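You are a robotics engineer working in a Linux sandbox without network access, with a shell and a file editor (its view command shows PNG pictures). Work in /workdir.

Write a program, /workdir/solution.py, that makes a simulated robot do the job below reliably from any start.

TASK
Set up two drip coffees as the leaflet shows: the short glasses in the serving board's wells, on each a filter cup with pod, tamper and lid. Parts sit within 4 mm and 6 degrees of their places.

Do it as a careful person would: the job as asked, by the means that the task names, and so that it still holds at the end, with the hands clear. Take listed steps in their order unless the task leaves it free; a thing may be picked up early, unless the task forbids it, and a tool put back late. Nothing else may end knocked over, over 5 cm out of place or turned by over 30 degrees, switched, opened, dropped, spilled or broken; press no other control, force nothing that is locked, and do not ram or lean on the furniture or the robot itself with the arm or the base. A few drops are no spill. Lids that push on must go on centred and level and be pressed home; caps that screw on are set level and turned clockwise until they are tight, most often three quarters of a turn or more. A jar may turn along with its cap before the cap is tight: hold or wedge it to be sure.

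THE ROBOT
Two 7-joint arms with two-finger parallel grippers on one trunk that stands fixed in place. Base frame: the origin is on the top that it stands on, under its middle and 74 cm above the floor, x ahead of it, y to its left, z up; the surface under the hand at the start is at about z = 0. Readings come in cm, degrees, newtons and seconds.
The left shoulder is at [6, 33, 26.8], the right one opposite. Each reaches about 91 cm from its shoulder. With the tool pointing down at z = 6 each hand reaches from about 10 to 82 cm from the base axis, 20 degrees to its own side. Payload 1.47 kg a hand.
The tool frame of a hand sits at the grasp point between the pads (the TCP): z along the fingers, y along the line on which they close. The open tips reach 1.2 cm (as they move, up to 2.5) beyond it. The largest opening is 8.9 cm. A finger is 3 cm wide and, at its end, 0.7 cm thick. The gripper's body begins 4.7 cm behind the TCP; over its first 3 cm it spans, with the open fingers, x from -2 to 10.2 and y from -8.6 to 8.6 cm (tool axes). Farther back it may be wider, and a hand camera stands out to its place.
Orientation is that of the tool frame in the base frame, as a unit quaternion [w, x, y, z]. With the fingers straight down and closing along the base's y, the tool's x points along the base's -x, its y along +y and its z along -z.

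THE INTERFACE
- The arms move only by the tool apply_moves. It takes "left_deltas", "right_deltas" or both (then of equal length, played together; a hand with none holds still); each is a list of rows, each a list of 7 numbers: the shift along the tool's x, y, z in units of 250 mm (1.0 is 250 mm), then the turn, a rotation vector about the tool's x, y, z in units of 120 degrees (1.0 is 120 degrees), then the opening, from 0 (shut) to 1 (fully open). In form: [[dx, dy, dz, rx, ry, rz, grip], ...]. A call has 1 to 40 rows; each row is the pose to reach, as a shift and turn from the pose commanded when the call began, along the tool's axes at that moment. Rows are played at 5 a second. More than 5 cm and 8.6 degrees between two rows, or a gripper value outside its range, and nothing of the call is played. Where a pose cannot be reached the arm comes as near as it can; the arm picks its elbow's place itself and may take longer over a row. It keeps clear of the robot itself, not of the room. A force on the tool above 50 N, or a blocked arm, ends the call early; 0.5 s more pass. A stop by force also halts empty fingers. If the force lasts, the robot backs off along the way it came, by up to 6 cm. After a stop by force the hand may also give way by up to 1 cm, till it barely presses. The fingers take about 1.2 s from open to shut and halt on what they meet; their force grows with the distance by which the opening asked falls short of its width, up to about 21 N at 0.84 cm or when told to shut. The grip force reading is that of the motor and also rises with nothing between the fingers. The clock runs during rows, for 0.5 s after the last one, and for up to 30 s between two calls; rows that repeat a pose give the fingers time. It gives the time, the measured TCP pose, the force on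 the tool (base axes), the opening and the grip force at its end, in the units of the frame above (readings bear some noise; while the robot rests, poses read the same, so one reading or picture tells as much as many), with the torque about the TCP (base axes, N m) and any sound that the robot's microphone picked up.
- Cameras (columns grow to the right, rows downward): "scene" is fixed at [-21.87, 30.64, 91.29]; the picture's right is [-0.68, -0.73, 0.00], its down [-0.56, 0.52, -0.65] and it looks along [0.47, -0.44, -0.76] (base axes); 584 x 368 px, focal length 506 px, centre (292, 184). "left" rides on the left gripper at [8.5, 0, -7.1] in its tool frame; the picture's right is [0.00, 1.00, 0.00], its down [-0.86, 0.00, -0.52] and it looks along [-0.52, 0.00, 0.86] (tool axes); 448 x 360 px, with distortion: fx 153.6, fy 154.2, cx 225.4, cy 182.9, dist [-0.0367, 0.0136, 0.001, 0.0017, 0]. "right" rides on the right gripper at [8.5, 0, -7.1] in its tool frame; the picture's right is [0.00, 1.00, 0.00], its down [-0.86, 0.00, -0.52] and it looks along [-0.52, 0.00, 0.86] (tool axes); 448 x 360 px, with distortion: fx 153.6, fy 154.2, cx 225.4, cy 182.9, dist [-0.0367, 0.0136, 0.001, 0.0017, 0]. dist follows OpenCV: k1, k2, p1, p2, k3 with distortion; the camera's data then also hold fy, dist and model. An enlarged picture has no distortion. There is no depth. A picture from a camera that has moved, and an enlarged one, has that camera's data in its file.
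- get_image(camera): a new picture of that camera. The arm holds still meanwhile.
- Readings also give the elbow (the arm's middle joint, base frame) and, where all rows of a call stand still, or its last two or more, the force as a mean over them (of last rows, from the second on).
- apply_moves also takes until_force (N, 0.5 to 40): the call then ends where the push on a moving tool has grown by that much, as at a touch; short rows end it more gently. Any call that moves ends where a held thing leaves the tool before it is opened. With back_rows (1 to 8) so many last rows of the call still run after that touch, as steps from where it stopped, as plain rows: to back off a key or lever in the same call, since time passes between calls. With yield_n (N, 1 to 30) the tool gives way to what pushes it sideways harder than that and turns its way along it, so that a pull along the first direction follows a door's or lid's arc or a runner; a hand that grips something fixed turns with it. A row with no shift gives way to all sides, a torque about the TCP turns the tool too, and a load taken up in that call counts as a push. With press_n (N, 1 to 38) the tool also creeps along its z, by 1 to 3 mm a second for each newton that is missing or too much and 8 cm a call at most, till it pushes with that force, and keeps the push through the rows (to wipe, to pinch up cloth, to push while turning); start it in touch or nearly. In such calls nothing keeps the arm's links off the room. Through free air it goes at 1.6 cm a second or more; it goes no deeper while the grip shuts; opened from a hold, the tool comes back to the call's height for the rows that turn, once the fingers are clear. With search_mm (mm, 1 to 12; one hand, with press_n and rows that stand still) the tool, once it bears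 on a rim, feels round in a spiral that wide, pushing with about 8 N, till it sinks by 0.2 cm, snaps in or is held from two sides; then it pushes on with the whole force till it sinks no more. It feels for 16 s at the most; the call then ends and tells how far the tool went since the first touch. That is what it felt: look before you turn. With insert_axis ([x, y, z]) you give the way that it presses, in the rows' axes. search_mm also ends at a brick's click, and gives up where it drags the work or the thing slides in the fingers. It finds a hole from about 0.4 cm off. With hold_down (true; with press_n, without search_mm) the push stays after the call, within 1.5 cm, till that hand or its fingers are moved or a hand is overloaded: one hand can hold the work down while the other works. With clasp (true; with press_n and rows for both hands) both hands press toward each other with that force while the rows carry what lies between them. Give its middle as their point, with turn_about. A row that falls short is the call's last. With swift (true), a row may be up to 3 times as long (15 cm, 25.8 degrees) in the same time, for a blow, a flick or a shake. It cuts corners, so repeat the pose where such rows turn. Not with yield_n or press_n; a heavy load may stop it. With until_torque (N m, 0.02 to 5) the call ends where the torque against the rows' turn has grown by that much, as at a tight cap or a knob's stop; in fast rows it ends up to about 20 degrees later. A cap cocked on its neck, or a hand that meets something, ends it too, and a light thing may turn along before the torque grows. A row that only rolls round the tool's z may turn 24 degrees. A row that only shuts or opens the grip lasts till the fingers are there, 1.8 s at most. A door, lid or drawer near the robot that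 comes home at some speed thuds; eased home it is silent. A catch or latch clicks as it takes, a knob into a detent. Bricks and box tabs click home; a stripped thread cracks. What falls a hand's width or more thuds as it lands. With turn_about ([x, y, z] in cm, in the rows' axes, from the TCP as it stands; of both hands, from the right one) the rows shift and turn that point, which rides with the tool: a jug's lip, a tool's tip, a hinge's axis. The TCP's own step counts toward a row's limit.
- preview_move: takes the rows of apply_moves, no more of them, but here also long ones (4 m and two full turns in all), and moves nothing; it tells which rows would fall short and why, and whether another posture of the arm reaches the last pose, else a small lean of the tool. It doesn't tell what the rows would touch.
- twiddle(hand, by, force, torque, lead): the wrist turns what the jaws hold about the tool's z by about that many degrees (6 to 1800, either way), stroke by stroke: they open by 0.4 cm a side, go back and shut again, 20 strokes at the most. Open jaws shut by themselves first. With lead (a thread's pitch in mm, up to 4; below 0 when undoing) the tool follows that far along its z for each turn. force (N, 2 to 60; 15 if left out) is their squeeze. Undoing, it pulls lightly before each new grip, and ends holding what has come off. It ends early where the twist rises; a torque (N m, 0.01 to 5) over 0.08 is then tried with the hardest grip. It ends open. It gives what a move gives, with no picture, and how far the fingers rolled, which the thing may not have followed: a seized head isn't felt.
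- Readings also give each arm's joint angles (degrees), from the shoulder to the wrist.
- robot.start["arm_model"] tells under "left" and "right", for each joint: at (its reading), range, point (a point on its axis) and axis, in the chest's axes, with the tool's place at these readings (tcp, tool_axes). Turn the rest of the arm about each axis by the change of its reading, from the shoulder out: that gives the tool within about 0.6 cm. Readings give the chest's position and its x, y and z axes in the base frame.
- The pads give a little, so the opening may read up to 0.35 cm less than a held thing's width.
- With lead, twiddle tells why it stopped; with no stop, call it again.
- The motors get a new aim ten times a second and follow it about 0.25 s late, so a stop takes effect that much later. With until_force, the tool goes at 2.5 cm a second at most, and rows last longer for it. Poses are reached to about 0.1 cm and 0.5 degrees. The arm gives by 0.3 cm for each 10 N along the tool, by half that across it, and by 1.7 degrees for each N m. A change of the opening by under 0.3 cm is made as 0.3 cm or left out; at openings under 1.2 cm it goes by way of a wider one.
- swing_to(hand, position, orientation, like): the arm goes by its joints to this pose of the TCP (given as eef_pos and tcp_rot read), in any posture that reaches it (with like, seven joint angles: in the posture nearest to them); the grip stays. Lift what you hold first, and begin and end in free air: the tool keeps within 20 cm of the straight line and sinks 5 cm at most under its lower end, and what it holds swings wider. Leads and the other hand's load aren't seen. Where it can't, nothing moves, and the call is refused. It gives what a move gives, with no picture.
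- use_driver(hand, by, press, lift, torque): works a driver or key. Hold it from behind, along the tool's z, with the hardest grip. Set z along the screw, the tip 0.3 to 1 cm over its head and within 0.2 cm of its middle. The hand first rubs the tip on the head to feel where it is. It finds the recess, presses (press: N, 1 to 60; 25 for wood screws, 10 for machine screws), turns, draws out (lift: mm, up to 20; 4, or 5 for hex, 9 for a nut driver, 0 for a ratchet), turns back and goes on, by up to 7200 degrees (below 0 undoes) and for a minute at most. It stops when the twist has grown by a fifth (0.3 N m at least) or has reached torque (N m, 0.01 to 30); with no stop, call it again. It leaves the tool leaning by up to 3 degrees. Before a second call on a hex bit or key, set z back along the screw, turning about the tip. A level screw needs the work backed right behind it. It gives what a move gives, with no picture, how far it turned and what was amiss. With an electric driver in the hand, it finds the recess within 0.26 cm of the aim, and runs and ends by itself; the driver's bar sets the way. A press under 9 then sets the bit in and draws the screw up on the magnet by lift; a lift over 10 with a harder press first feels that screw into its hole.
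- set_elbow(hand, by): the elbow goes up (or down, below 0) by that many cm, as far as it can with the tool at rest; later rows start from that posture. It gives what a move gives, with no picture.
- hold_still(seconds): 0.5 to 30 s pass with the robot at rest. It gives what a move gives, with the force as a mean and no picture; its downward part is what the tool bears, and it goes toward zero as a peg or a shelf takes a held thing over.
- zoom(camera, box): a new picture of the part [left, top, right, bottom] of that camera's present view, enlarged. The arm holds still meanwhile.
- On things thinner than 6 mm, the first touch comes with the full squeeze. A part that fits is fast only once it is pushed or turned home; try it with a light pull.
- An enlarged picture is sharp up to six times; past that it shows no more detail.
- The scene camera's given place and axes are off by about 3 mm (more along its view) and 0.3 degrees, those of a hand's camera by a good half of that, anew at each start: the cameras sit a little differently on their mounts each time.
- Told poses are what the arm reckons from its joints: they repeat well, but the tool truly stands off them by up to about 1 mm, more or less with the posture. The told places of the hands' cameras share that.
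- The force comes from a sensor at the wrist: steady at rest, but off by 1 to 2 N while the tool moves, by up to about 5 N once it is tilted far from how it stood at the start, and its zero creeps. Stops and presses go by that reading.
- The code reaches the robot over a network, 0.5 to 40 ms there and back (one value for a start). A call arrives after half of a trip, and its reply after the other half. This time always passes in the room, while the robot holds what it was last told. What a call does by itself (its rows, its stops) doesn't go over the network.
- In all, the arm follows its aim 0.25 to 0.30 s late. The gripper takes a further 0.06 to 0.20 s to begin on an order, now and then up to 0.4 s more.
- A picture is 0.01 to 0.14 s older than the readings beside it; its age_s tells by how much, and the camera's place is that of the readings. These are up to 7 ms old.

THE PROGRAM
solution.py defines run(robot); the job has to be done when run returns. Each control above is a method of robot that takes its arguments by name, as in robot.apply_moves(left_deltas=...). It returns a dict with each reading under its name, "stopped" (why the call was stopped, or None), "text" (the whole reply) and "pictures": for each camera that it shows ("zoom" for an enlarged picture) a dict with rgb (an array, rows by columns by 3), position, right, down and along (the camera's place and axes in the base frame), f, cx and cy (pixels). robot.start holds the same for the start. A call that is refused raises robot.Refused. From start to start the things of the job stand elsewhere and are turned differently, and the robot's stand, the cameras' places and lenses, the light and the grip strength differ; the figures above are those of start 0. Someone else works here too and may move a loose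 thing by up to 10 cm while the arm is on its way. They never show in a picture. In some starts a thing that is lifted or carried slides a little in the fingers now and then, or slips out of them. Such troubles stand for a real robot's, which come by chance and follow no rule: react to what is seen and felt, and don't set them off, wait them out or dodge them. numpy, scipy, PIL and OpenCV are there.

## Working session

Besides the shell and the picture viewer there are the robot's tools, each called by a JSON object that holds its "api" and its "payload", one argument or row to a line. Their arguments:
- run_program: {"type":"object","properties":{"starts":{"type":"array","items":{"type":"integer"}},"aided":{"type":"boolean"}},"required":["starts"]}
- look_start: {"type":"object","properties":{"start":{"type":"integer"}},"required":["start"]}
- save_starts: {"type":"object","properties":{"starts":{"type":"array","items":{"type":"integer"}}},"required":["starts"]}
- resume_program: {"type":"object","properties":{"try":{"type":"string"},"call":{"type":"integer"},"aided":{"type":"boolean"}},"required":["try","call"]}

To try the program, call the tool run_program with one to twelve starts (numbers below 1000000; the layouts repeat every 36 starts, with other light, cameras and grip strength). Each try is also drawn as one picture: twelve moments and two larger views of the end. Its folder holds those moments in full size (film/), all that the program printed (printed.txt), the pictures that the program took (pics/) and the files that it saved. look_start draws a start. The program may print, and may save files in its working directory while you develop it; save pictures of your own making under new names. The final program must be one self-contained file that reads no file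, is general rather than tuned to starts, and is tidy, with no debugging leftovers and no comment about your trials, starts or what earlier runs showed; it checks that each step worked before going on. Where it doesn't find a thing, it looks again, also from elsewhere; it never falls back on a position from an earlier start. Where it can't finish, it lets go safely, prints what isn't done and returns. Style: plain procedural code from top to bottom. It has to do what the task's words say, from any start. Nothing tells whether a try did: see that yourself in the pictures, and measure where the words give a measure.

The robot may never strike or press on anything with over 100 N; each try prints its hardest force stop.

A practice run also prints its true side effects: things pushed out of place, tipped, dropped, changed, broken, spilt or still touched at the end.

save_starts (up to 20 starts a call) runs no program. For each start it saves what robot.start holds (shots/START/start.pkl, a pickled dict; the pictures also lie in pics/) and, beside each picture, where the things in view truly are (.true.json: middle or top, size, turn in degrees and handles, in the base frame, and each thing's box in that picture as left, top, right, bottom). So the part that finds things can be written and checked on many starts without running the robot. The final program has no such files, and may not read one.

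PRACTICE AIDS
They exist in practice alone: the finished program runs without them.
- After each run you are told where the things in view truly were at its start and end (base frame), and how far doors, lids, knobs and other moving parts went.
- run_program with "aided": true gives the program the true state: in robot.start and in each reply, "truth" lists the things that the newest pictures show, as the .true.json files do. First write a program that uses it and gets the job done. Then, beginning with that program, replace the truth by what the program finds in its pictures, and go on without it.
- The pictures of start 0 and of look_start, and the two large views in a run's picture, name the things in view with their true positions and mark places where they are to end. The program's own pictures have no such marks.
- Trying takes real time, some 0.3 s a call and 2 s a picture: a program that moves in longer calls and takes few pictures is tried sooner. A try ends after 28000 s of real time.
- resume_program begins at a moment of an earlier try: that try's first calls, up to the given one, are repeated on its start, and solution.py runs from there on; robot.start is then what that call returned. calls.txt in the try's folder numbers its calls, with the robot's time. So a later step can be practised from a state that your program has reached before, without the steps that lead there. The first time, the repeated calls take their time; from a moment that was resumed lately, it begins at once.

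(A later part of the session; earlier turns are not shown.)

{"api": "run_program", "payload": {
  "starts": [36,37,39,40,41,42,43,45,46,47,48,49],
  "aided": true
}}

```text
start 36: the program ran to its end; ended at 1294 s after 1182 calls; force stops 0; side effects: none; picture: runs/024_start36/film.png
truly, at the start (base frame, cm): serving board middle [32.7, -3.4, 1.2], turned -79.0 degrees; short glass middle [12.6, 1.3, 3.9], turned 133.0 degrees; filter cup middle [31.4, 33.1, 2.9], turned 34.0 degrees; coffee pod middle [19.3, -9.1, 0.8], turned -12.0 degrees; coffee tamper middle [41.5, 10.0, 1.5], turned 23.0 degrees; filter lid middle [45.6, -9.4, 1.5], turned -164.0 degrees; short glass middle [16.7, -18.3, 3.9], turned -152.0 degrees; filter cup middle [36.1, -40.8, 2.9], turned -76.0 degrees; coffee pod middle [38.9, -29.5, 0.8], turned 129.0 degrees; coffee tamper middle [32.1, -21.2, 1.5], turned -157.0 degrees; filter lid middle [49.7, -28.9, 1.5], turned -73.0 degrees; coffee leaflet middle [66.4, -0.4, 13.3], turned -84.0 degrees
truly, at the end (base frame, cm): serving board middle [32.7, -3.4, 1.2], turned -79.0 degrees; short glass middle [6.6, -4.2, 2.7], turned -30.0 degrees; filter cup middle [31.4, 33.1, 2.9], turned 34.0 degrees; coffee pod middle [20.2, -10.0, 0.8], turned 25.0 degrees; coffee tamper middle [41.5, 10.0, 1.5], turned 23.0 degrees; filter lid middle [45.6, -9.4, 1.5], turned -164.0 degrees; short glass middle [48.3, -0.4, 2.8], turned -63.0 degrees; filter cup middle [36.1, -40.8, 2.9], turned -76.0 degrees; coffee pod middle [38.9, -29.5, 0.8], turned 129.0 degrees; coffee tamper middle [32.1, -21.2, 1.5], turned -157.0 degrees; filter lid middle [49.7, -28.9, 1.5], turned -73.0 degrees
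Not set in: 2 x glass, 2 x cup, 2 x pod, 2 x tamper, 2 x lid

start 37: the program ran to its end; ended at 648 s after 546 calls; force stops 0; side effects: cf glass was dropped, not set down; cf filter was dropped, not set down; cf glass was dropped, not set down; picture: runs/024_start37/film.png
truly, at the start (base frame, cm): serving board middle [43.4, -18.2, 1.2], turned -32.0 degrees; short glass middle [41.4, -31.1, 3.9], turned 51.0 degrees; filter cup middle [8.2, -7.7, 2.9], turned 146.0 degrees; coffee pod middle [24.1, -27.5, 0.8], turned -84.0 degrees; coffee tamper middle [26.3, -8.1, 1.5], turned -65.0 degrees; filter lid middle [35.5, 4.0, 1.5], turned 81.0 degrees; short glass middle [44.8, -45.2, 3.9], turned -28.0 degrees; filter cup middle [67.4, -38.3, 2.9], turned -126.0 degrees; coffee pod middle [59.0, -32.4, 0.8], turned -68.0 degrees; coffee tamper middle [62.6, -15.9, 1.5], turned 17.0 degrees; filter lid middle [43.2, -3.0, 1.5], turned -135.0 degrees; coffee leaflet middle [67.3, 7.4, 13.3], turned -36.0 degrees
truly, at the end (base frame, cm): serving board middle [43.4, -18.2, 1.2], turned -32.0 degrees; short glass middle [48.7, -21.6, 5.1], turned -4.0 degrees; filter cup middle [38.1, -14.9, 11.3], turned 172.0 degrees; coffee pod middle [24.1, -27.5, 0.8], turned -84.0 degrees; coffee tamper middle [26.3, -8.1, 1.5], turned -65.0 degrees; filter lid middle [35.5, 4.0, 1.5], turned 81.0 degrees; short glass middle [38.1, -14.8, 5.1], turned -169.0 degrees; filter cup middle [48.7, -21.6, 11.3], turned -120.0 degrees; coffee pod middle [58.7, -32.4, 0.8], turned -68.0 degrees; coffee tamper middle [62.6, -15.9, 1.5], turned 17.0 degrees; filter lid middle [43.2, -3.0, 1.5], turned -135.0 degrees
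Not set in: 2 x pod, 2 x tamper, 2 x lid

start 39: the program ran to its end; ended at 506 s after 442 calls; force stops 0; side effects: cf glass is still touched; picture: runs/024_start39/film.png
truly, at the start (base frame, cm): serving board middle [28.2, -9.7, 1.2], turned -56.0 degrees; short glass middle [13.2, -9.7, 3.9], turned 41.0 degrees; filter cup middle [6.2, 13.4, 2.9], turned -151.0 degrees; coffee pod middle [41.9, -11.0, 0.8], turned 88.0 degrees; coffee tamper middle [37.7, 3.6, 1.5], turned -12.0 degrees; filter lid middle [29.2, 15.8, 1.5], turned 25.0 degrees; short glass middle [37.3, -32.8, 3.9], turned 145.0 degrees; filter cup middle [52.3, -34.1, 2.9], turned 153.0 degrees; coffee pod middle [18.5, -18.5, 0.8], turned -17.0 degrees; coffee tamper middle [27.0, -28.6, 1.5], turned -91.0 degrees; filter lid middle [57.1, -19.5, 1.5], turned 13.0 degrees; coffee leaflet middle [57.9, 9.1, 13.3], turned -57.0 degrees
truly, at the end (base frame, cm): serving board middle [28.4, -9.6, 1.2], turned -57.0 degrees; short glass middle [48.0, -26.2, 2.7], turned 135.0 degrees; filter cup middle [6.2, 13.4, 2.9], turned -151.0 degrees; coffee pod middle [41.9, -11.0, 0.8], turned 88.0 degrees; coffee tamper middle [37.7, 3.6, 1.5], turned -12.0 degrees; filter lid middle [29.2, 15.8, 1.5], turned 25.0 degrees; short glass middle [20.3, -12.0, 11.3], turned 27.0 degrees; filter cup middle [52.3, -34.1, 2.9], turned 153.0 degrees; coffee pod middle [18.5, -18.5, 0.8], turned -17.0 degrees; coffee tamper middle [14.7, -33.6, 1.5], turned -102.0 degrees; filter lid middle [57.1, -19.5, 1.5], turned 13.0 degrees; coffee leaflet middle [57.9, 9.1, 13.3], turned -57.0 degrees
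^^^^^^^^^^^^
  File "solution.py", line 1288, in set_in
    or inspect(robot, hand, part["into"], under, shift=(1, 1, 0.3), tilt=1.0))
       ~~~~~~~^^^^^^^^^^^^^^^^^^^^^^^^^^^^^^^^^^^^^^^^^^^^^^^^^^^^^^^^^^^^^^^
  File "solution.py", line 1139, in inspect
    picture = take_of(robot, hand, base + axis * height / 2, 2 * radius + height / 2 + 2 + 3 * shift)
  File "solution.py", line 556, in take_of
    half = view["f"] * size / 2 / depth * np.sqrt(1 + xy**2)
           ~~~~~~~~~~~~~~~~~~~~~~~~~~~~~^~~~~~~~~~~~~~~~~~~~
ValueError: operands could not be broadcast together with shapes (9,) (2,)

start 40: the program ran to its end; ended at 324 s after 306 calls; force stops 0; side effects: cf glass is still touched; picture: runs/024_start40/film.png
truly, at the start (base frame, cm): serving board middle [42.2, 22.1, 1.2], turned -139.0 degrees; short glass middle [70.4, 40.7, 3.9], turned 12.0 degrees; filter cup middle [53.0, 52.3, 2.9], turned -168.0 degrees; coffee pod middle [61.7, 29.8, 0.8], turned -24.0 degrees; coffee tamper middle [76.5, 20.4, 1.5], turned 88.0 degrees; filter lid middle [26.5, 10.8, 1.5], turned 12.0 degrees; short glass middle [10.1, 21.0, 3.9], turned 146.0 degrees; filter cup middle [32.5, 32.2, 2.9], turned -97.0 degrees; coffee pod middle [28.8, -8.2, 0.8], turned 6.0 degrees; coffee tamper middle [49.2, 5.5, 1.5], turned -24.0 degrees; filter lid middle [16.7, 2.2, 1.5], turned -132.0 degrees; coffee leaflet middle [57.4, -9.9, 13.3], turned -135.0 degrees
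truly, at the end (base frame, cm): serving board middle [42.2, 22.1, 1.2], turned -139.0 degrees; filter cup middle [53.0, 52.3, 2.9], turned -168.0 degrees; coffee tamper middle [76.5, 20.4, 1.5], turned 88.0 degrees; filter lid middle [28.0, 10.2, 1.5], turned 12.0 degrees; short glass middle [28.6, 17.3, 10.7], turned 48.0 degrees; filter cup middle [32.5, 32.2, 2.9], turned -97.0 degrees; coffee pod middle [28.8, -8.2, 0.8], turned 6.0 degrees; coffee tamper middle [49.2, 5.5, 1.5], turned -24.0 degrees; filter lid middle [16.7, 2.2, 1.5], turned -132.0 degrees; coffee leaflet middle [57.4, -9.9, 13.3], turned -135.0 degrees
^^^^^^^^^^^^
  File "solution.py", line 1288, in set_in
    or inspect(robot, hand, part["into"], under, shift=(1, 1, 0.3), tilt=1.0))
       ~~~~~~~^^^^^^^^^^^^^^^^^^^^^^^^^^^^^^^^^^^^^^^^^^^^^^^^^^^^^^^^^^^^^^^
  File "solution.py", line 1139, in inspect
    picture = take_of(robot, hand, base + axis * height / 2, 2 * radius + height / 2 + 2 + 3 * shift)
  File "solution.py", line 556, in take_of
    half = view["f"] * size / 2 / depth * np.sqrt(1 + xy**2)
           ~~~~~~~~~~~~~~~~~~~~~~~~~~~~~^~~~~~~~~~~~~~~~~~~~
ValueError: operands could not be broadcast together with shapes (9,) (2,)

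start 41: the program ran to its end; ended at 1149 s after 1041 calls; force stops 0; side effects: none; picture: runs/024_start41/film.png
truly, at the start (base frame, cm): serving board middle [33.0, -0.6, 1.2], turned 83.0 degrees; short glass middle [47.0, 16.1, 3.9], turned 72.0 degrees; filter cup middle [35.6, 39.7, 2.9], turned 5.0 degrees; coffee pod middle [47.9, 7.1, 0.8], turned -54.0 degrees; coffee tamper middle [16.1, 14.2, 1.5], turned -26.0 degrees; filter lid middle [37.9, 24.7, 1.5], turned -44.0 degrees; short glass middle [37.2, -20.6, 3.9], turned 132.0 degrees; filter cup middle [11.4, -21.4, 2.9], turned 157.0 degrees; coffee pod middle [40.1, -30.8, 0.8], turned 92.0 degrees; coffee tamper middle [18.6, 6.3, 1.5], turned -101.0 degrees; filter lid middle [47.4, -8.8, 1.5], turned 15.0 degrees; coffee leaflet middle [65.4, -2.5, 13.3], turned -99.0 degrees
truly, at the end (base frame, cm): serving board middle [33.0, -0.6, 1.2], turned 83.0 degrees; short glass middle [52.9, 10.5, 2.8], turned 68.0 degrees; filter cup middle [35.6, 39.7, 2.9], turned 5.0 degrees; coffee pod middle [47.9, 7.1, 0.8], turned -54.0 degrees; coffee tamper middle [16.1, 14.2, 1.5], turned -26.0 degrees; filter lid middle [37.9, 24.7, 1.5], turned -44.0 degrees; short glass middle [33.7, 5.6, 5.1], turned 59.0 degrees; filter cup middle [11.4, -21.4, 2.9], turned 157.0 degrees; coffee pod middle [40.1, -30.8, 0.8], turned 92.0 degrees; coffee tamper middle [18.6, 6.3, 1.5], turned -101.0 degrees; filter lid middle [47.4, -8.8, 1.5], turned 15.0 degrees
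Not set in: 1 x glass, 2 x cup, 2 x pod, 2 x tamper, 2 x lid

start 42: the program ran to its end; ended at 399 s after 362 calls; force stops 0; side effects: cf glass is still touched; picture: runs/024_start42/film.png
truly, at the start (base frame, cm): serving board middle [34.5, -18.7, 1.2], turned -80.0 degrees; short glass middle [16.1, 4.2, 3.9], turned 2.0 degrees; filter cup middle [14.3, -20.0, 2.9], turned 61.0 degrees; coffee pod middle [32.9, 0.7, 0.8], turned 26.0 degrees; coffee tamper middle [24.5, 19.8, 1.5], turned 10.0 degrees; filter lid middle [46.7, 6.4, 1.5], turned 27.0 degrees; short glass middle [52.9, -51.7, 3.9], turned 172.0 degrees; filter cup middle [38.7, -53.1, 2.9], turned -167.0 degrees; coffee pod middle [20.0, -33.8, 0.8], turned -2.0 degrees; coffee tamper middle [48.4, -7.8, 1.5], turned -175.0 degrees; filter lid middle [52.8, -22.1, 1.5], turned -149.0 degrees; coffee leaflet middle [63.1, 3.8, 13.3], turned -76.0 degrees
truly, at the end (base frame, cm): serving board middle [34.5, -18.7, 1.2], turned -80.0 degrees; short glass middle [33.3, -12.6, 5.1], turned -68.0 degrees; filter cup middle [14.3, -20.0, 2.9], turned 61.0 degrees; coffee pod middle [33.9, 3.3, 0.8], turned 26.0 degrees; coffee tamper middle [24.5, 19.8, 1.5], turned 10.0 degrees; filter lid middle [46.7, 6.4, 1.5], turned 27.0 degrees; short glass middle [27.5, -26.7, 10.9], turned -149.0 degrees; filter cup middle [38.7, -53.1, 2.9], turned -167.0 degrees; coffee pod middle [20.0, -33.8, 0.8], turned -2.0 degrees; coffee tamper middle [48.4, -7.8, 1.5], turned -175.0 degrees; filter lid middle [52.8, -22.1, 1.5], turned -149.0 degrees
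^^^^^^^^^^^^
  File "solution.py", line 1288, in set_in
    or inspect(robot, hand, part["into"], under, shift=(1, 1, 0.3), tilt=1.0))
       ~~~~~~~^^^^^^^^^^^^^^^^^^^^^^^^^^^^^^^^^^^^^^^^^^^^^^^^^^^^^^^^^^^^^^^
  File "solution.py", line 1139, in inspect
    picture = take_of(robot, hand, base + axis * height / 2, 2 * radius + height / 2 + 2 + 3 * shift)
  File "solution.py", line 556, in take_of
    half = view["f"] * size / 2 / depth * np.sqrt(1 + xy**2)
           ~~~~~~~~~~~~~~~~~~~~~~~~~~~~~^~~~~~~~~~~~~~~~~~~~
ValueError: operands could not be broadcast together with shapes (9,) (2,)

start 43: the program ran to its end; ended at 400 s after 385 calls; force stops 0; side effects: cf glass is still touched; picture: runs/024_start43/film.png
truly, at the start (base frame, cm): serving board middle [42.2, -19.9, 1.2], turned -31.0 degrees; short glass middle [37.2, -32.4, 3.9], turned -128.0 degrees; filter cup middle [12.9, 1.1, 2.9], turned -23.0 degrees; coffee pod middle [25.2, -32.6, 0.8], turned -33.0 degrees; coffee tamper middle [19.6, -14.3, 1.5], turned 106.0 degrees; filter lid middle [54.1, -10.2, 1.5], turned -48.0 degrees; short glass middle [33.8, -43.6, 3.9], turned 130.0 degrees; filter cup middle [54.4, -57.5, 2.9], turned -117.0 degrees; coffee pod middle [45.4, -39.6, 0.8], turned -75.0 degrees; coffee tamper middle [70.7, -30.1, 1.5], turned 68.0 degrees; filter lid middle [62.1, -24.6, 1.5], turned -66.0 degrees; coffee leaflet middle [49.6, 11.1, 13.3], turned -34.0 degrees
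truly, at the end (base frame, cm): serving board middle [42.2, -19.9, 1.2], turned -31.0 degrees; short glass middle [44.3, -38.0, 3.3], turned -137.0 degrees; filter cup middle [12.9, 1.1, 2.9], turned -23.0 degrees; coffee pod middle [17.7, -30.4, 0.8], turned -41.0 degrees; coffee tamper middle [19.6, -14.3, 1.5], turned 106.0 degrees; filter lid middle [54.1, -10.2, 1.5], turned -48.0 degrees; short glass middle [28.3, -13.5, 10.7], turned -137.0 degrees; filter cup middle [54.4, -57.5, 2.9], turned -117.0 degrees; coffee pod middle [48.2, -42.7, 0.8], turned -69.0 degrees; coffee tamper middle [70.7, -30.1, 1.5], turned 68.0 degrees; filter lid middle [62.1, -24.6, 1.5], turned -66.0 degrees; coffee leaflet middle [49.6, 11.1, 13.3], turned -34.0 degrees
^^^^^^^^^^^^
  File "solution.py", line 1288, in set_in
    or inspect(robot, hand, part["into"], under, shift=(1, 1, 0.3), tilt=1.0))
       ~~~~~~~^^^^^^^^^^^^^^^^^^^^^^^^^^^^^^^^^^^^^^^^^^^^^^^^^^^^^^^^^^^^^^^
  File "solution.py", line 1139, in inspect
    picture = take_of(robot, hand, base + axis * height / 2, 2 * radius + height / 2 + 2 + 3 * shift)
  File "solution.py", line 556, in take_of
    half = view["f"] * size / 2 / depth * np.sqrt(1 + xy**2)
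           ~~~~~~~~~~~~~~~~~~~~~~~~~~~~~^~~~~~~~~~~~~~~~~~~~
ValueError: operands could not be broadcast together with shapes (9,) (2,)

start 45: the program ran to its end; ended at 660 s after 576 calls; force stops 0; side effects: none; picture: runs/024_start45/film.png
truly, at the start (base frame, cm): serving board middle [33.6, -9.4, 1.2], turned -88.0 degrees; short glass middle [13.4, -0.3, 3.9], turned -131.0 degrees; filter cup middle [13.1, 18.3, 2.9], turned -59.0 degrees; coffee pod middle [41.7, 11.1, 0.8], turned 29.0 degrees; coffee tamper middle [48.0, -17.0, 1.5], turned -21.0 degrees; filter lid middle [46.8, -2.2, 1.5], turned -41.0 degrees; short glass middle [13.8, -9.6, 3.9], turned -4.0 degrees; filter cup middle [55.8, -31.8, 2.9], turned -44.0 degrees; coffee pod middle [27.1, -38.2, 0.8], turned 93.0 degrees; coffee tamper middle [35.9, -40.3, 1.5], turned -106.0 degrees; filter lid middle [20.7, -19.2, 1.5], turned -154.0 degrees; coffee leaflet middle [64.8, 3.9, 13.3], turned -87.0 degrees
truly, at the end (base frame, cm): serving board middle [33.7, -9.4, 1.2], turned -88.0 degrees; short glass middle [34.0, -15.5, 5.1], turned 100.0 degrees; filter cup middle [13.1, 18.3, 2.9], turned -59.0 degrees; coffee pod middle [41.7, 11.1, 0.8], turned 29.0 degrees; coffee tamper middle [48.0, -17.0, 1.5], turned -21.0 degrees; filter lid middle [46.8, -2.2, 1.5], turned -41.0 degrees; short glass middle [-4.6, -10.5, 2.7], turned 158.0 degrees; filter cup middle [55.8, -31.8, 2.9], turned -44.0 degrees; coffee pod middle [27.1, -38.2, 0.8], turned 93.0 degrees; coffee tamper middle [35.9, -40.3, 1.5], turned -106.0 degrees; filter lid middle [20.7, -19.2, 1.5], turned -154.0 degrees
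Not set in: 1 x glass, 2 x cup, 2 x pod, 2 x tamper, 2 x lid

start 46: the program ran to its end; ended at 750 s after 670 calls; force stops 0; side effects: cf glass is still touched; picture: runs/024_start46/film.png
truly, at the start (base frame, cm): serving board middle [30.2, -8.7, 1.2], turned -78.0 degrees; short glass middle [38.3, 16.6, 3.9], turned -48.0 degrees; filter cup middle [22.3, 15.7, 2.9], turned 78.0 degrees; coffee pod middle [13.7, 5.8, 0.8], turned 163.0 degrees; coffee tamper middle [43.7, -9.0, 1.5], turned -146.0 degrees; filter lid middle [43.5, 7.1, 1.5], turned 70.0 degrees; short glass middle [49.0, -28.6, 3.9], turned -10.0 degrees; filter cup middle [33.2, -43.1, 2.9], turned 65.0 degrees; coffee pod middle [38.2, -27.8, 0.8], turned 3.0 degrees; coffee tamper middle [14.2, -14.0, 1.5], turned -12.0 degrees; filter lid middle [45.2, -18.0, 1.5], turned 160.0 degrees; coffee leaflet middle [62.7, 5.5, 13.3], turned -81.0 degrees
truly, at the end (base frame, cm): serving board middle [30.2, -8.7, 1.2], turned -78.0 degrees; short glass middle [31.6, -14.8, 5.1], turned -127.0 degrees; filter cup middle [22.3, 15.7, 2.9], turned 78.0 degrees; coffee tamper middle [43.7, -9.0, 1.5], turned -146.0 degrees; filter lid middle [43.5, 7.0, 1.5], turned 70.0 degrees; short glass middle [23.8, -9.2, 11.3], turned -154.0 degrees; filter cup middle [33.2, -43.1, 2.9], turned 65.0 degrees; coffee pod middle [38.2, -27.8, 0.8], turned 3.0 degrees; coffee tamper middle [14.2, -14.0, 1.5], turned -12.0 degrees; filter lid middle [45.2, -18.0, 1.5], turned 160.0 degrees; coffee leaflet middle [62.8, 5.5, 13.3], turned -81.0 degrees
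^^^^^^^^^^^^
  File "solution.py", line 1288, in set_in
    or inspect(robot, hand, part["into"], under, shift=(1, 1, 0.3), tilt=1.0))
       ~~~~~~~^^^^^^^^^^^^^^^^^^^^^^^^^^^^^^^^^^^^^^^^^^^^^^^^^^^^^^^^^^^^^^^
  File "solution.py", line 1139, in inspect
    picture = take_of(robot, hand, base + axis * height / 2, 2 * radius + height / 2 + 2 + 3 * shift)
  File "solution.py", line 556, in take_of
    half = view["f"] * size / 2 / depth * np.sqrt(1 + xy**2)
           ~~~~~~~~~~~~~~~~~~~~~~~~~~~~~^~~~~~~~~~~~~~~~~~~~
ValueError: operands could not be broadcast together with shapes (9,) (2,)

start 47: the program ran to its end; ended at 597 s after 491 calls; force stops 0; side effects: cf filter was dropped, not set down; cf glass was dropped, not set down; cf glass was dropped, not set down; picture: runs/024_start47/film.png
truly, at the start (base frame, cm): serving board middle [29.8, -23.0, 1.2], turned -48.0 degrees; short glass middle [11.8, -11.8, 3.9], turned -58.0 degrees; filter cup middle [22.7, -0.7, 2.9], turned -67.0 degrees; coffee pod middle [16.4, 10.2, 0.8], turned 4.0 degrees; coffee tamper middle [36.3, 6.1, 1.5], turned 155.0 degrees; filter lid middle [40.4, -2.9, 1.5], turned -103.0 degrees; short glass middle [63.3, -46.1, 3.9], turned 17.0 degrees; filter cup middle [46.8, -51.5, 2.9], turned -116.0 degrees; coffee pod middle [54.8, -40.5, 0.8], turned 93.0 degrees; coffee tamper middle [23.9, -44.4, 1.5], turned 25.0 degrees; filter lid middle [50.8, -31.8, 1.5], turned -19.0 degrees; coffee leaflet middle [55.1, 5.8, 13.3], turned -56.0 degrees
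truly, at the end (base frame, cm): serving board middle [29.8, -23.1, 1.2], turned -48.0 degrees; short glass middle [25.6, -18.5, 5.1], turned 157.0 degrees; filter cup middle [25.7, -18.6, 11.3], turned -106.0 degrees; coffee pod middle [16.4, 10.2, 0.8], turned 4.0 degrees; coffee tamper middle [36.3, 6.1, 1.5], turned 155.0 degrees; filter lid middle [40.4, -2.9, 1.5], turned -103.0 degrees; short glass middle [33.8, -27.7, 5.1], turned -115.0 degrees; filter cup middle [33.9, -27.6, 11.3], turned -79.0 degrees; coffee pod middle [54.5, -40.7, 0.8], turned 95.0 degrees; coffee tamper middle [23.9, -44.4, 1.5], turned 25.0 degrees; filter lid middle [50.8, -31.8, 1.5], turned -19.0 degrees
Not set in: 2 x pod, 2 x tamper, 2 x lid

start 48: the program ran to its end; ended at 646 s after 532 calls; force stops 0; side effects: cf glass was dropped, not set down; cf glass was dropped, not set down; cf filter was dropped, not set down; picture: runs/024_start48/film.png
truly, at the start (base frame, cm): serving board middle [24.5, -28.1, 1.2], turned 63.0 degrees; short glass middle [16.9, -5.9, 3.9], turned -98.0 degrees; filter cup middle [19.0, 10.4, 2.9], turned -74.0 degrees; coffee pod middle [29.5, 5.7, 0.8], turned -137.0 degrees; coffee tamper middle [47.6, 13.3, 1.5], turned -85.0 degrees; filter lid middle [47.3, -14.7, 1.5], turned 154.0 degrees; short glass middle [46.0, -57.7, 3.9], turned 63.0 degrees; filter cup middle [15.8, -57.5, 2.9], turned 30.0 degrees; coffee pod middle [37.3, -50.3, 0.8], turned 19.0 degrees; coffee tamper middle [45.1, -45.1, 1.5], turned 161.0 degrees; filter lid middle [43.3, -27.3, 1.5], turned 163.0 degrees; coffee leaflet middle [65.6, -33.3, 13.3], turned -88.0 degrees
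truly, at the end (base frame, cm): serving board middle [24.5, -28.2, 1.2], turned 63.0 degrees; short glass middle [21.7, -33.9, 5.2], turned 141.0 degrees; filter cup middle [21.7, -33.8, 11.4], turned -158.0 degrees; coffee pod middle [29.5, 5.7, 0.8], turned -137.0 degrees; coffee tamper middle [47.6, 13.3, 1.5], turned -85.0 degrees; filter lid middle [47.3, -14.7, 1.5], turned 154.0 degrees; short glass middle [27.4, -22.7, 5.1], turned 77.0 degrees; filter cup middle [27.5, -22.7, 11.3], turned 128.0 degrees; coffee pod middle [37.3, -50.3, 0.8], turned 19.0 degrees; coffee tamper middle [45.1, -45.1, 1.5], turned 161.0 degrees; filter lid middle [43.3, -27.3, 1.5], turned 163.0 degrees
Not set in: 2 x pod, 2 x tamper, 2 x lid

start 49: the program ran to its end; ended at 619 s after 552 calls; force stops 0; side effects: none; picture: runs/024_start49/film.png
truly, at the start (base frame, cm): serving board middle [20.2, -13.1, 1.2], turned -165.0 degrees; short glass middle [20.4, 2.9, 3.9], turned -173.0 degrees; filter cup middle [12.4, 16.1, 2.9], turned 111.0 degrees; coffee pod middle [30.0, 7.9, 0.8], turned 68.0 degrees; coffee tamper middle [36.0, 29.3, 1.5], turned 72.0 degrees; filter lid middle [42.0, -12.8, 1.5], turned -57.0 degrees; short glass middle [42.4, 5.5, 3.9], turned -9.0 degrees; filter cup middle [35.3, -27.8, 2.9], turned -6.0 degrees; coffee pod middle [34.5, -39.4, 0.8], turned -70.0 degrees; coffee tamper middle [18.8, -29.3, 1.5], turned -14.0 degrees; filter lid middle [43.1, 19.5, 1.5], turned -105.0 degrees; coffee leaflet middle [62.1, 10.1, 13.3], turned -75.0 degrees
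truly, at the end (base frame, cm): serving board middle [20.2, -13.2, 1.2], turned -165.0 degrees; short glass middle [9.1, -6.9, 2.8], turned 99.0 degrees; filter cup middle [12.4, 16.1, 2.9], turned 111.0 degrees; coffee pod middle [23.3, 15.0, 0.8], turned 64.0 degrees; coffee tamper middle [36.0, 29.3, 1.5], turned 72.0 degrees; filter lid middle [42.0, -12.8, 1.5], turned -57.0 degrees; short glass middle [26.2, -11.5, 5.1], turned -153.0 degrees; filter cup middle [35.3, -27.8, 2.9], turned -6.0 degrees; coffee pod middle [34.5, -39.4, 0.8], turned -70.0 degrees; coffee tamper middle [18.8, -29.3, 1.5], turned -14.0 degrees; filter lid middle [43.1, 19.5, 1.5], turned -105.0 degrees
Not set in: 1 x glass, 2 x cup, 2 x pod, 2 x tamper, 2 x lid
```

```bash
cd /workdir; cat > tmp/ev2.sh <<'E'
for d in "$@"; do echo "=== $d"; grep -v "^    #\|survey\|TRUTH [lr]\|room\|real time\|^  \|^Value\|^$" $d/dev.log | sed 's/ \+/ /g; s/\[ /[/g' | cut -c1-${W:-170}; done
E
bash tmp/ev2.sh runs/024_start40 runs/024_start42
```

```text
=== runs/024_start40
[52.7] NOROUTE right [-97. -73. -1. 150. -2. 90. 2.] [30. 24. -0. 73. 0. 72. -0.] [1.91 4.25]
[80.4] choose glass 1.00 left [69.97 40.67 0. ] 0 [-7. 38. 0. 74. -0. 68. 1.]
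[88.6] see glass pick pic 61 moved [-0.26 -0.09 -0.36] lean 0.11 match 0.48 err [-0.26, -0.01, -0.36]t0
[98.4] DROP glass 42.75 [63.85 38.88 19.58]
[103.9] LOST [70.09 40.63 16.58] False
[103.9] TRUTH scene [('glass', [74.1, 38.6, 2.8], 86), ('pod', [61.7, 29.8, 0.8], 0)]
[163.4] NOROUTE right [-97. -72. -1. 150. -2. 90. 2.] [40. 24. -0. 73. 0. 72. -0.] [2.12 12.41]
[175.0] ODD [73. 39. 2.] 0.99
[188.8] FALLEN glass 3 0.47 [74.3 38.6 80.5 -1. ] 0.38 [74. 38.4 86.1 183.2] 0.36 [74. 38.4 86.8 184. ] 0.32 [74.9 38.6 66.1 1.3]
[188.8] choose glass 5.70 left [10.35 21.06 0. ] 24 [70. -48. -1. 164. 0. 88. 2.]
[198.4] see glass pick pic 110 moved [-0.06 0.14 -0.25] lean 0.04 match 0.44 err [-0.16, 0.34, -0.25]t0
[208.7] DROP glass 41.48 [10.66 18.57 18.61]
[214.4] LOST [10.07 21.21 16.47] False
[214.4] TRUTH scene [('glass', [74.1, 38.6, 2.8], 86), ('glass', [21.4, 14.5, 2.8], 86)]
[272.6] NOROUTE right [-97. -72. -1. 150. -2. 90. 2.] [50. -50. -0. 143. 0. 75. -0.] [2.07 9.97]
[272.6] NOROUTE right [-97. -72. -1. 150. -2. 90. 2.] [30. 24. -0. 73. 0. 72. -0.] [2.07 4.25]
[272.6] ODD [22. 14. 2.] 0.97
[297.7] FALLEN glass 3 0.49 [21.4 14.4 85.9 335. ] 0.47 [21.5 14.5 86. 333.6] 0.33 [22. 14.5 89.9 145.2] 0.30 [22. 13.9 32.3 315.2]
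[297.7] choose glass 18.69 right [17.92 16.04 2.44] 46 [62. 25. -11. 111. 47. 68. -129.]
[311.4] see glass pick pic 154 moved [0.17 0.01 0.11] lean 81.62 match 0.36 err [0.23, 0.03, 0.32]t86
[318.5] see glass check_grip pic 155 moved [-0.13 0.1 0.13] lean 86.08 match 0.30 err [0.08, 0.18, 0.12]t86
[318.5] see glass check_grip pic 156 moved [0.17 -0.16 0.07] lean 75.55 match 0.31 err [0.31, 0.04, 0.76]t86
[318.5] grip [4.91 -0.08 4.97] tilt 35.44
[323.8] see well set_in pic 157 moved [0. 0. 0.] lean 0.00 match 0.00 err [-0.09, 0.45, 0.0]t0
[323.8] EXC Traceback (most recent call last):
=== runs/024_start42
[55.0] choose glass 0.99 right [52.78 -51.46 0. ] 0 [-22. 10. -0. 115. 0. 55. 1.]
[63.5] see glass pick pic 41 moved [0.18 -0.11 0.38] lean 0.23 match 0.55 err [-0.14, -0.08, 0.38]t0
[73.8] DROP glass -36.29 [50.07 -47.64 19.26]
[79.9] LOST [52.81 -51.77 16.65] False
[79.9] TRUTH scene [('glass', [49.6, -32.7, 2.8], 86)]
[150.7] ODD [50. -33. 2.] 1.00
[168.2] FALLEN glass 3 0.48 [49.5 -32.8 86. 91. ] 0.39 [49.5 -33.2 25.2 74.4] 0.33 [49.3 -32.7 99.5 270.5] 0.31 [49.5 -32.6 36. 275.4]
[168.2] choose glass 1.03 right [16.26 3.86 0. ] 0 [74. -12. -0. 141. 0. 51. -1.]
[178.9] see glass pick pic 93 moved [0.08 0.2 0.35] lean 0.05 match 0.54 err [0.12, -0.14, 0.35]t0
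[189.3] DROP glass -41.94 [19.95 -0.29 21.57]
[195.1] LOST [16.11 4.11 16.53] False
[195.1] TRUTH scene [('glass', [32.1, -2.7, 2.7], 86), ('glass', [49.6, -32.7, 2.8], 86)]
[260.8] ODD [32. -2. 2.] 0.92
[275.2] FALLEN glass 3 0.28 [32.1 -3.2 84.4 -3.7] 0.28 [34.1 2.7 84. 264. ] 0.26 [34.1 2.2 86.5 86.5] 0.25 [31.7 -3. 48. -0.6]
[275.2] choose glass 18.54 right [28.26 -2.92 3.59] 24 [37. 42. -11. 90. 32. 106. -156.]
[286.6] see glass pick pic 142 moved [0.23 0.62 -0.91] lean 86.30 match 0.34 err [0.28, 0.22, 0.23]t86
[294.1] see glass check_grip pic 143 moved [0.1 0.02 0.42] lean 87.16 match 0.28 err [0.54, 0.31, 1.6]t86
[294.1] see glass check_grip pic 144 moved [-0.06 -0.14 -1.14] lean 86.09 match 0.39 err [0.28, 0.19, 0.11]t86
[294.1] grip [1.88 -0.07 7.31] tilt 24.00
[298.9] see well set_in pic 145 moved [0.08 -0.3 0.42] lean 0.08 match 0.91 err [0.04, -0.1, 0.42]t0
[301.6] see glass check_grip pic 146 moved [0.02 0. -0.05] lean 3.58 match 0.39 err [0.18, -0.19, 0.47]t3
[301.6] grip [1.91 -0.06 7.35] tilt 26.21
[307.3] lowered, short by 0.09 off [-0.02 0.05]
[311.2] see glass look_into_stack pic 147 moved [-0.12 -0.05 -0.03] lean 0.81 match 0.66 err [0.09, -0.1, 0.4]t0
[311.2] PLACED glass rel [0. 0. 0.] abs [-0.12 -0.05] lean 0.81
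[365.3] ODD [50. -32. 2.] 0.80
[380.4] FALLEN glass 3 0.47 [49.4 -32.8 86.2 91.3] 0.39 [49.5 -32.5 27.2 74.5] 0.38 [49.5 -33. 26.8 75.4] 0.31 [49.5 -32.3 42.2 273. ]
[380.4] choose glass 16.25 right [49.52 -36.69 2.45] 46 [8. 17. 15. 125. -47. 65. 142.]
[387.3] see glass pick pic 198 moved [-0.03 0.47 0.29] lean 86.50 match 0.31 err [-0.21, 0.37, 0.17]t86
[394.4] see glass check_grip pic 199 moved [-0.11 0.01 0.23] lean 86.89 match 0.32 err [-0.2, 0.38, 0.24]t86
[394.4] grip [5.17 0.1 4.97] tilt 46.00
[399.0] see well set_in pic 200 moved [0. 0. 0.] lean 0.00 match 0.00 err [0.18, 0.25, 0.0]t0
[399.0] EXC Traceback (most recent call last):
```

```bash
cd /workdir; W=150 bash tmp/ev2.sh runs/024_start41 runs/024_start49 runs/024_start45 | grep -v "check_grip\|grip \[\|lowered\|look_into\|DROP\|LOST"; grep -B12 "well set_in.*match 0.[0-4]" runs/0{13,18,19,20,21,22,23}*/dev.log | grep "grip \[\|well set_in" | cut -c1-130 | head -20
```

```text
=== runs/024_start41
[48.9] choose glass 0.98 left [47.17 16.02 0. ] 0 [22. -0. 0. 128. 0. 52. -0.]
[61.6] see glass pick pic 39 moved [0.09 -0.07 0.19] lean 0.51 match 0.45 err [0.37, -0.12, 0.19]t0
[76.6] TRUTH scene [('glass', [52.9, 10.5, 2.8], 86), ('pod', [47.9, 7.1, 0.8], 0), ('lid', [37.9, 24.7, 1.5], 0)]
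[149.3] ODD [52. 10. 2.] 0.97
[165.1] FALLEN glass 3 0.33 [52.7 10.3 86.1 335.8] 0.32 [53.1 10. 86.1 160.1] 0.29 [53.5 10.2 85.9 338.3] 0.24 [49.6 8.9 85.9 53. ]
[165.1] choose glass 0.98 left [37.26 -20.72 0. ] 0 [60. 33. 0. 82. -0. 65. -0.]
[173.5] see glass pick pic 94 moved [-0.35 -0.3 -0.31] lean 1.70 match 0.07 err [6.64, -3.21, -0.31]t0
[246.7] ODD [53. 10. 2.] 0.61
[262.9] FALLEN glass 3 0.34 [52.7 10.3 86.6 337.2] 0.32 [52.9 10.1 86.2 164. ] 0.31 [53.5 9.9 86.1 158.1] 0.23 [49.5 9.1 86.9 48.9]
[262.9] choose glass 0.99 right [30.37 -17.96 0. ] 0 [32. -33. -0. 157. -0. 56. 2.]
[276.6] see glass pick pic 150 moved [0.21 0.14 0.31] lean 0.39 match 0.48 err [0.05, 0.1, 0.31]t0
[290.1] TRUTH scene [('glass', [52.9, 10.5, 2.8], 86), ('glass', [27.2, -21.8, 2.8], 86)]
[367.0] ODD [27. -23. 2.] 1.04
[386.5] FALLEN glass 3 0.49 [26.9 -21.8 87. 248. ] 0.40 [26.7 -21.8 88.4 73.6] 0.40 [26.7 -21.8 88.1 73.7] 0.36 [26.5 -23. 85.2 245.9]
[386.5] choose glass 27.96 left [28.36 -18.15 2.55] -75 [73. 43. 1. 75. -8. 72. -35.]
[400.5] see glass pick pic 205 moved [0.13 -0.48 0.06] lean 85.78 match 0.35 err [-0.16, -0.44, 0.11]t86
[415.0] RELAY [64. 32. 0.] [0. 0. 1.] 9.32
[492.4] ODD [53. 10. 2.] 0.58
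[506.9] FALLEN glass 3 0.34 [52.7 10.3 85.9 336.7] 0.33 [52.3 10.3 85.8 159.9] 0.29 [53.6 9.9 86.2 159. ] 0.26 [49.6 8.8 86.4 54.5]
[506.9] choose glass 0.99 left [64.13 31.49 0. ] 0 [1. 24. 0. 95. -0. 61. 1.]
[515.2] see glass pick pic 263 moved [0.1 -0.07 0.16] lean 0.44 match 0.51 err [0.34, 0.05, 0.16]t0
[525.3] see well set_in pic 265 moved [0.33 -0.1 0.25] lean 0.32 match 0.89 err [0.24, -0.2, 0.25]t0
[539.2] PLACED glass rel [0. 0. 0.] abs [-0.04 -0.01] lean 0.19
[539.2] choose glass 75.24 right [49.17 11.85 2.44] 86 [43. 47. 0. 69. -3. 71. -112.]
[551.6] see glass pick pic 268 moved [0.12 0.25 0.23] lean 85.98 match 0.26 err [-0.11, -0.11, 0.15]t86
[625.9] ODD [52. 11. 2.] 1.07
[640.8] FALLEN glass 3 0.32 [52.5 10.3 85.8 157.5] 0.31 [53. 10.3 86.1 337.7] 0.29 [53.8 9.9 86. 336.1] 0.23 [52.6 10. 26.6 180.9]
[640.8] choose glass 37.09 right [56.07 8.78 2.44] -75 [49. 40. 1. 81. -15. 64. -101.]
[653.7] see glass pick pic 324 moved [0.42 -0.16 0.44] lean 88.12 match 0.17 err [0.04, -0.27, 0.21]t86
[725.2] ODD [53. 10. 2.] 1.04
[738.9] FALLEN glass 3 0.34 [52.8 10.3 86.1 336.4] 0.32 [52.4 10.3 85.9 160.1] 0.31 [53.3 10. 86.4 159.1] 0.25 [49.6 8.8 86.6 54.7]
[738.9] choose glass 76.39 right [49.24 11.88 2.44] -90 [42. 29. 1. 104. 6. 31. -29.]
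[749.5] see glass pick pic 375 moved [0.07 0.33 0.35] lean 85.50 match 0.28 err [-0.11, -0.0, 0.3]t86
[824.4] ODD [52. 10. 2.] 1.07
[839.2] FALLEN glass 3 0.32 [53.2 10. 86.1 159.1] 0.32 [52.7 10.4 86. 336.5] 0.30 [53.8 10. 86.1 336.5] 0.25 [49.4 9.1 85.9 48.5]
[839.2] choose glass 37.71 left [56.88 8.62 2.44] -75 [27. 9. 0. 132. -6. 28. -169.]
[846.2] see glass pick pic 430 moved [0.21 0.1 0.43] lean 84.96 match 0.19 err [0.55, -0.44, 0.42]t86
[914.8] ODD [53. 10. 2.] 1.02
[930.1] FALLEN glass 3 0.33 [52.7 10.3 86.1 336.7] 0.31 [53.1 10. 85.9 159.1] 0.25 [49.5 8.8 86.1 54.7] 0.22 [53.2 9.7 27.8 181.9]
[930.1] choose glass 77.01 right [49.17 11.84 2.45] -90 [42. 29. 0. 104. 6. 31. 150.]
[942.5] see glass pick pic 481 moved [0.24 0.15 0.33] lean 85.52 match 0.23 err [-0.01, -0.24, 0.28]t86
[1013.3] ODD [52. 10. 2.] 1.06
[1028.8] FALLEN glass 3 0.33 [52.5 10.4 85.9 159.5] 0.32 [52.8 10.3 86.1 337.1] 0.28 [53.5 10.2 85.9 338.9] 0.24 [49.4 8.7 86.4 51.2]
[1028.8] choose glass 39.33 right [56.13 8.99 2.44] -75 [48. 33. 0. 95. -13. 47. -102.]
[1042.4] see glass pick pic 537 moved [0.23 -0.18 0.28] lean 85.75 match 0.15 err [-0.16, -0.28, 0.21]t86
[1120.0] ODD [53. 10. 2.] 1.04
[1135.6] FALLEN glass 3 0.33 [52.7 10.3 86.1 336.9] 0.32 [52.4 10.3 86.4 159.7] 0.32 [53.1 10. 86. 161. ] 0.24 [49.5 8.9 86.1 53.1]
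[1135.6] choose glass 77.16 left [49.16 11.8 2.44] -90 [28. 17. 4. 117. -24. 47. -64.]
[1142.4] see glass pick pic 588 moved [0.11 0.05 0.11] lean 85.95 match 0.25 err [-0.15, -0.38, 0.03]t86
[1148.9] END [('glass', [52.9, 10.5, 2.8], 86)]
=== runs/024_start49
[55.5] choose glass 1.03 left [42.3 5.46 0. ] 0 [37. 2. 0. 126. 0. 53. -0.]
[68.7] see glass pick pic 43 moved [0.08 -0.04 0.2 ] lean 0.22 match 0.54 err [0.04, -0.23, 0.2]t0
[83.4] TRUTH scene [('glass', [26.4, 7.6, 2.8], 86)]
[149.0] ODD [27. 7. 2.] 0.93
[168.8] FALLEN glass 3 0.55 [26.2 7.5 86. 171.3] 0.40 [26. 7.4 85.6 -18.1] 0.33 [27.2 6.7 34.4 199.5] 0.32 [25.6 7.6 57.2 345.1]
[168.8] choose glass 1.19 right [19.71 2.45 0. ] 0 [69. -13. 0. 141. -0. 51. 24.]
[183.2] see glass pick pic 94 moved [0.1 0.13 0.34] lean 0.58 match 0.49 err [-0.03, 0.03, 0.34]t0
[196.6] TRUTH scene [('glass', [9.1, -6.9, 2.8], 86), ('pod', [23.3, 15.0, 0.8], 0), ('glass', [26.4, 7.6, 2.8], 86)]
[271.2] ODD [26. 8. 2.] 1.06
[285.1] FALLEN glass 3 0.58 [26.3 7.6 86.2 170.6] 0.42 [26.1 7.6 86. 357. ] 0.32 [25.6 7.5 53.3 354. ] 0.32 [27.1 6.8 35.2 198.3]
[285.1] choose glass 33.47 right [30.1 6.93 2.45] -75 [66. 3. 4. 139. -20. 32. -83.]
[298.2] see glass pick pic 148 moved [-0.13 -0. 0.34] lean 85.63 match 0.39 err [-0.26, -0.0, 0.29]t86
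[311.6] RELAY [44. 44. 0.] [0. 0. 1.] 8.52
[389.9] ODD [9. -6. 2.] 0.67
[411.1] FALLEN glass 3 0.23 [8.9 -7. 86.3 185.9] 0.22 [8.9 -7.2 84.2 359.7] 0.21 [9. -7.2 84.8 0.3] 0.20 [9.9 -6.3 30.3 176.9]
[411.1] ODD [25. 12. 2.] 0.19
[428.4] FALLEN glass 3 0.15 [24.1 13.7 11.8 305.7] 0.15 [23.8 14.4 85.7 99.8] 0.15 [24.3 15.7 86.2 223.2] 0.15 [24.1 15. 9.7 62.6]
[428.4] ODD [16. -5. 2.] 0.18
[445.3] FALLEN glass 3 0.21 [9.5 -6.7 17. 184.1] 0.20 [10.3 -7. 84.5 189.9] 0.20 [9.7 -6.5 9.7 162. ] 0.18 [10.2 -7.1 61.8 -1.1]
[445.3] ODD [12. -23. 2.] 0.16
[453.0] FALLEN glass 3 0.12 [18.4 -28.1 86. 182.7] 0.11 [17. -28.3 87. 11. ] 0.10 [17.4 -26.2 43.4 126.8] 0.10 [16.8 -27. 58.7 165. ]
[453.0] choose glass 1.03 left [44.28 44.25 0. ] 0 [-16. -9. 0. 137. 0. 51. -1.]
[463.3] see glass pick pic 214 moved [0.11 -0.03 0.21] lean 0.12 match 0.57 err [0.21, 0.0, 0.21]t0
[473.7] see well set_in pic 216 moved [0.32 -0.25 0.27] lean 0.04 match 0.91 err [0.0, -0.19, 0.27]t0
[487.2] PLACED glass rel [0. 0. 0.] abs [-0.02 0.02] lean 0.00
[543.4] ODD [9. -6. 2.] 0.44
[561.9] FALLEN glass 3 0.23 [8.9 -6.8 85.5 182.8] 0.22 [8.8 -7. 82.9 -4.4] 0.20 [10.1 -6.4 32.8 174.8] 0.19 [9.9 -7.1 42.8 -5.4]
[561.9] ODD [-11. 29. 2.] 0.24
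[585.6] FALLEN glass 3 0.10 [-6.6 29. 85. 12.1] 0.09 [-7. 31.1 81.4 12.7] 0.09 [-7.4 32.9 80. 4.8] 0.08 [-5.7 33.6 83.6 169.7]
[585.6] ODD [50. 31. 2.] 0.19
[604.8] FALLEN glass 3 0.10 [52.1 29.1 35. 30.2] 0.10 [52.2 29.1 38.5 29.2] 0.09 [51.6 28.8 48.9 28.8] 0.09 [51.1 28.1 85.9 11. ]
[604.8] ODD [10. 47. 2.] 0.16
[614.3] FALLEN glass 3 0.11 [8.2 39.5 86. 172.1] 0.10 [5. 40.1 85.9 -8.8] 0.10 [5. 40.1 85.9 351.1] 0.10 [7.5 39.8 84.2 177.8]
[619.0] END [('glass', [9.1, -6.9, 2.8], 86)]
=== runs/024_start45
[32.0] choose glass 1.03 right [13.75 -9.31 0. ] 0 [72. -43. -0. 163. -0. 60. -3.]
[38.7] see glass pick pic 25 moved [0.06 0.16 0.29] lean 0.18 match 0.57 err [-0.04, 0.08, 0.29]t0
[54.1] TRUTH scene [('glass', [13.4, -0.3, 3.9], 0), ('glass', [21.5, -9.6, 2.8], 86), ('lid', [20.7, -19.2, 1.5], 0)]
[128.4] ODD [22. -9. 2.] 1.04
[145.1] FALLEN glass 3 0.51 [21.5 -9.6 88. 296.4] 0.40 [22. -10.5 85.6 298.4] 0.38 [21.7 -9.9 87.5 107.5] 0.37 [21.7 -9.6 90.4 110.1]
[145.1] choose glass 1.30 left [13.57 -0.45 0. ] 0 [77. -20. -0. 148. -0. 52. 47.]
[160.4] see glass pick pic 74 moved [-0.02 -0.04 0.06] lean 0.12 match 0.56 err [0.24, 0.03, 0.06]t0
[176.3] TRUTH scene [('glass', [21.9, -9.4, 2.8], 86), ('glass', [-4.6, -10.5, 2.7], 86)]
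[244.3] ODD [22. -8. 2.] 0.94
[260.6] FALLEN glass 3 0.56 [22. -9.4 84.9 277.4] 0.41 [21.9 -9.6 91.4 100.8] 0.36 [22.1 -11.1 89.9 276.4] 0.35 [22. -8.8 46.6 280.7]
[260.6] choose glass 22.45 left [21.51 -5.54 2.43] 46 [73. 45. 0. 76. -6. 98. 172.]
[274.7] see glass pick pic 122 moved [-0.16 0.04 0.21] lean 87.51 match 0.24 err [-0.08, 0.03, 0.01]t86
[337.6] ODD [22. -9. 2.] 1.14
[353.4] FALLEN glass 3 0.54 [22. -9.4 87.2 277.9] 0.42 [21.8 -9.5 90.9 101. ] 0.36 [22. -9.7 87.4 88.1] 0.35 [22. -8.8 49.3 279.6]
[353.4] choose glass 34.80 left [21.47 -5.52 2.59] -75 [71. 20. 3. 111. -11. 60. -0.]
[365.3] see glass pick pic 172 moved [0.08 -0.15 -0.09] lean 85.74 match 0.37 err [0.16, -0.13, -0.0]t86
[383.2] RELAY [52. 48. 0.] [0. 0. 1.] 9.05
[453.1] ODD [-5. 22. 2.] 0.24
[470.1] FALLEN glass 3 0.09 [1.1 27.2 64.8 166.6] 0.08 [1.2 27.9 66.7 308.7] 0.07 [0.4 27. 36.9 203.1] 0.07 [-0.3 27.6 43.1 271.9]
[470.1] ODD [10. 2. 2.] 0.23
[483.5] FALLEN glass 3 0.09 [6.1 2.8 -13.3 -44.2] 0.08 [6.1 2.8 13.6 135.8] 0.07 [7.5 1.5 30.5 276.9] 0.06 [7.3 2.2 86. 305.7]
[483.5] ODD [31. 5. 2.] 0.18
[495.9] FALLEN glass 3 0.16 [35.5 2.5 84.8 2.7] 0.13 [37.1 0.9 86. 97.1] 0.12 [34.2 0.9 86.3 187.5] 0.12 [34. 0.8 86.2 -1.2]
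[495.9] ODD [17. 23. 2.] 0.15
[504.0] FALLEN glass 3 0.09 [15.6 19.2 86.1 270.4] 0.09 [13.6 20.7 87.5 187.3] 0.08 [15.1 20.7 5. -23.1] 0.08 [20.2 23.8 86.5 221.8]
[504.0] choose glass 1.01 left [52.06 48.18 0. ] 0 [-18. 7. -0. 119. -0. 54. -3.]
[514.2] see glass pick pic 234 moved [0.07 -0.03 0.04] lean 0.16 match 0.54 err [0.19, 0.13, 0.04]t0
[524.3] see well set_in pic 236 moved [0.11 0.02 0.17] lean 0.03 match 0.89 err [0.17, -0.09, 0.17]t0
[537.3] PLACED glass rel [0. 0. 0.] abs [0.01 0.08] lean 0.12
[592.6] ODD [-5. 22. 2.] 0.19
[610.5] FALLEN glass 3 0.09 [1.3 27.6 68.1 157.5] 0.08 [1.4 26.7 33.1 194.2] 0.07 [2.8 26.6 71.1 324.2] 0.07 [-0.2 27.4 44. 275.7]
[610.5] ODD [32. 5. 2.] 0.17
[622.3] FALLEN glass 3 0.21 [35.8 0.9 86.5 1.2] 0.13 [37.2 -0.2 85.7 96.5] 0.12 [37.2 1.1 13.1 239.5] 0.12 [37.2 0.9 89.7 268.5]
[622.3] ODD [10. 51. 2.] 0.13
[636.4] FALLEN glass 3 0.03 [9.5 44. 88.8 250.6] 0.03 [6. 44.5 88.2 273.7] 0.03 [6.7 52.3 84.7 61.2] 0.03 [6.1 51.8 16.2 242. ]
[636.4] ODD [10. 3. 2.] 0.13
[652.5] FALLEN glass 3 0.08 [6. 2.7 86. 142.1] 0.08 [7.4 1. 27.9 277.6] 0.07 [6.8 1.6 89.8 306.2] 0.07 [7.1 2.4 85.5 150.9]
[659.7] END [('glass', [-4.6, -10.5, 2.7], 86)]
```

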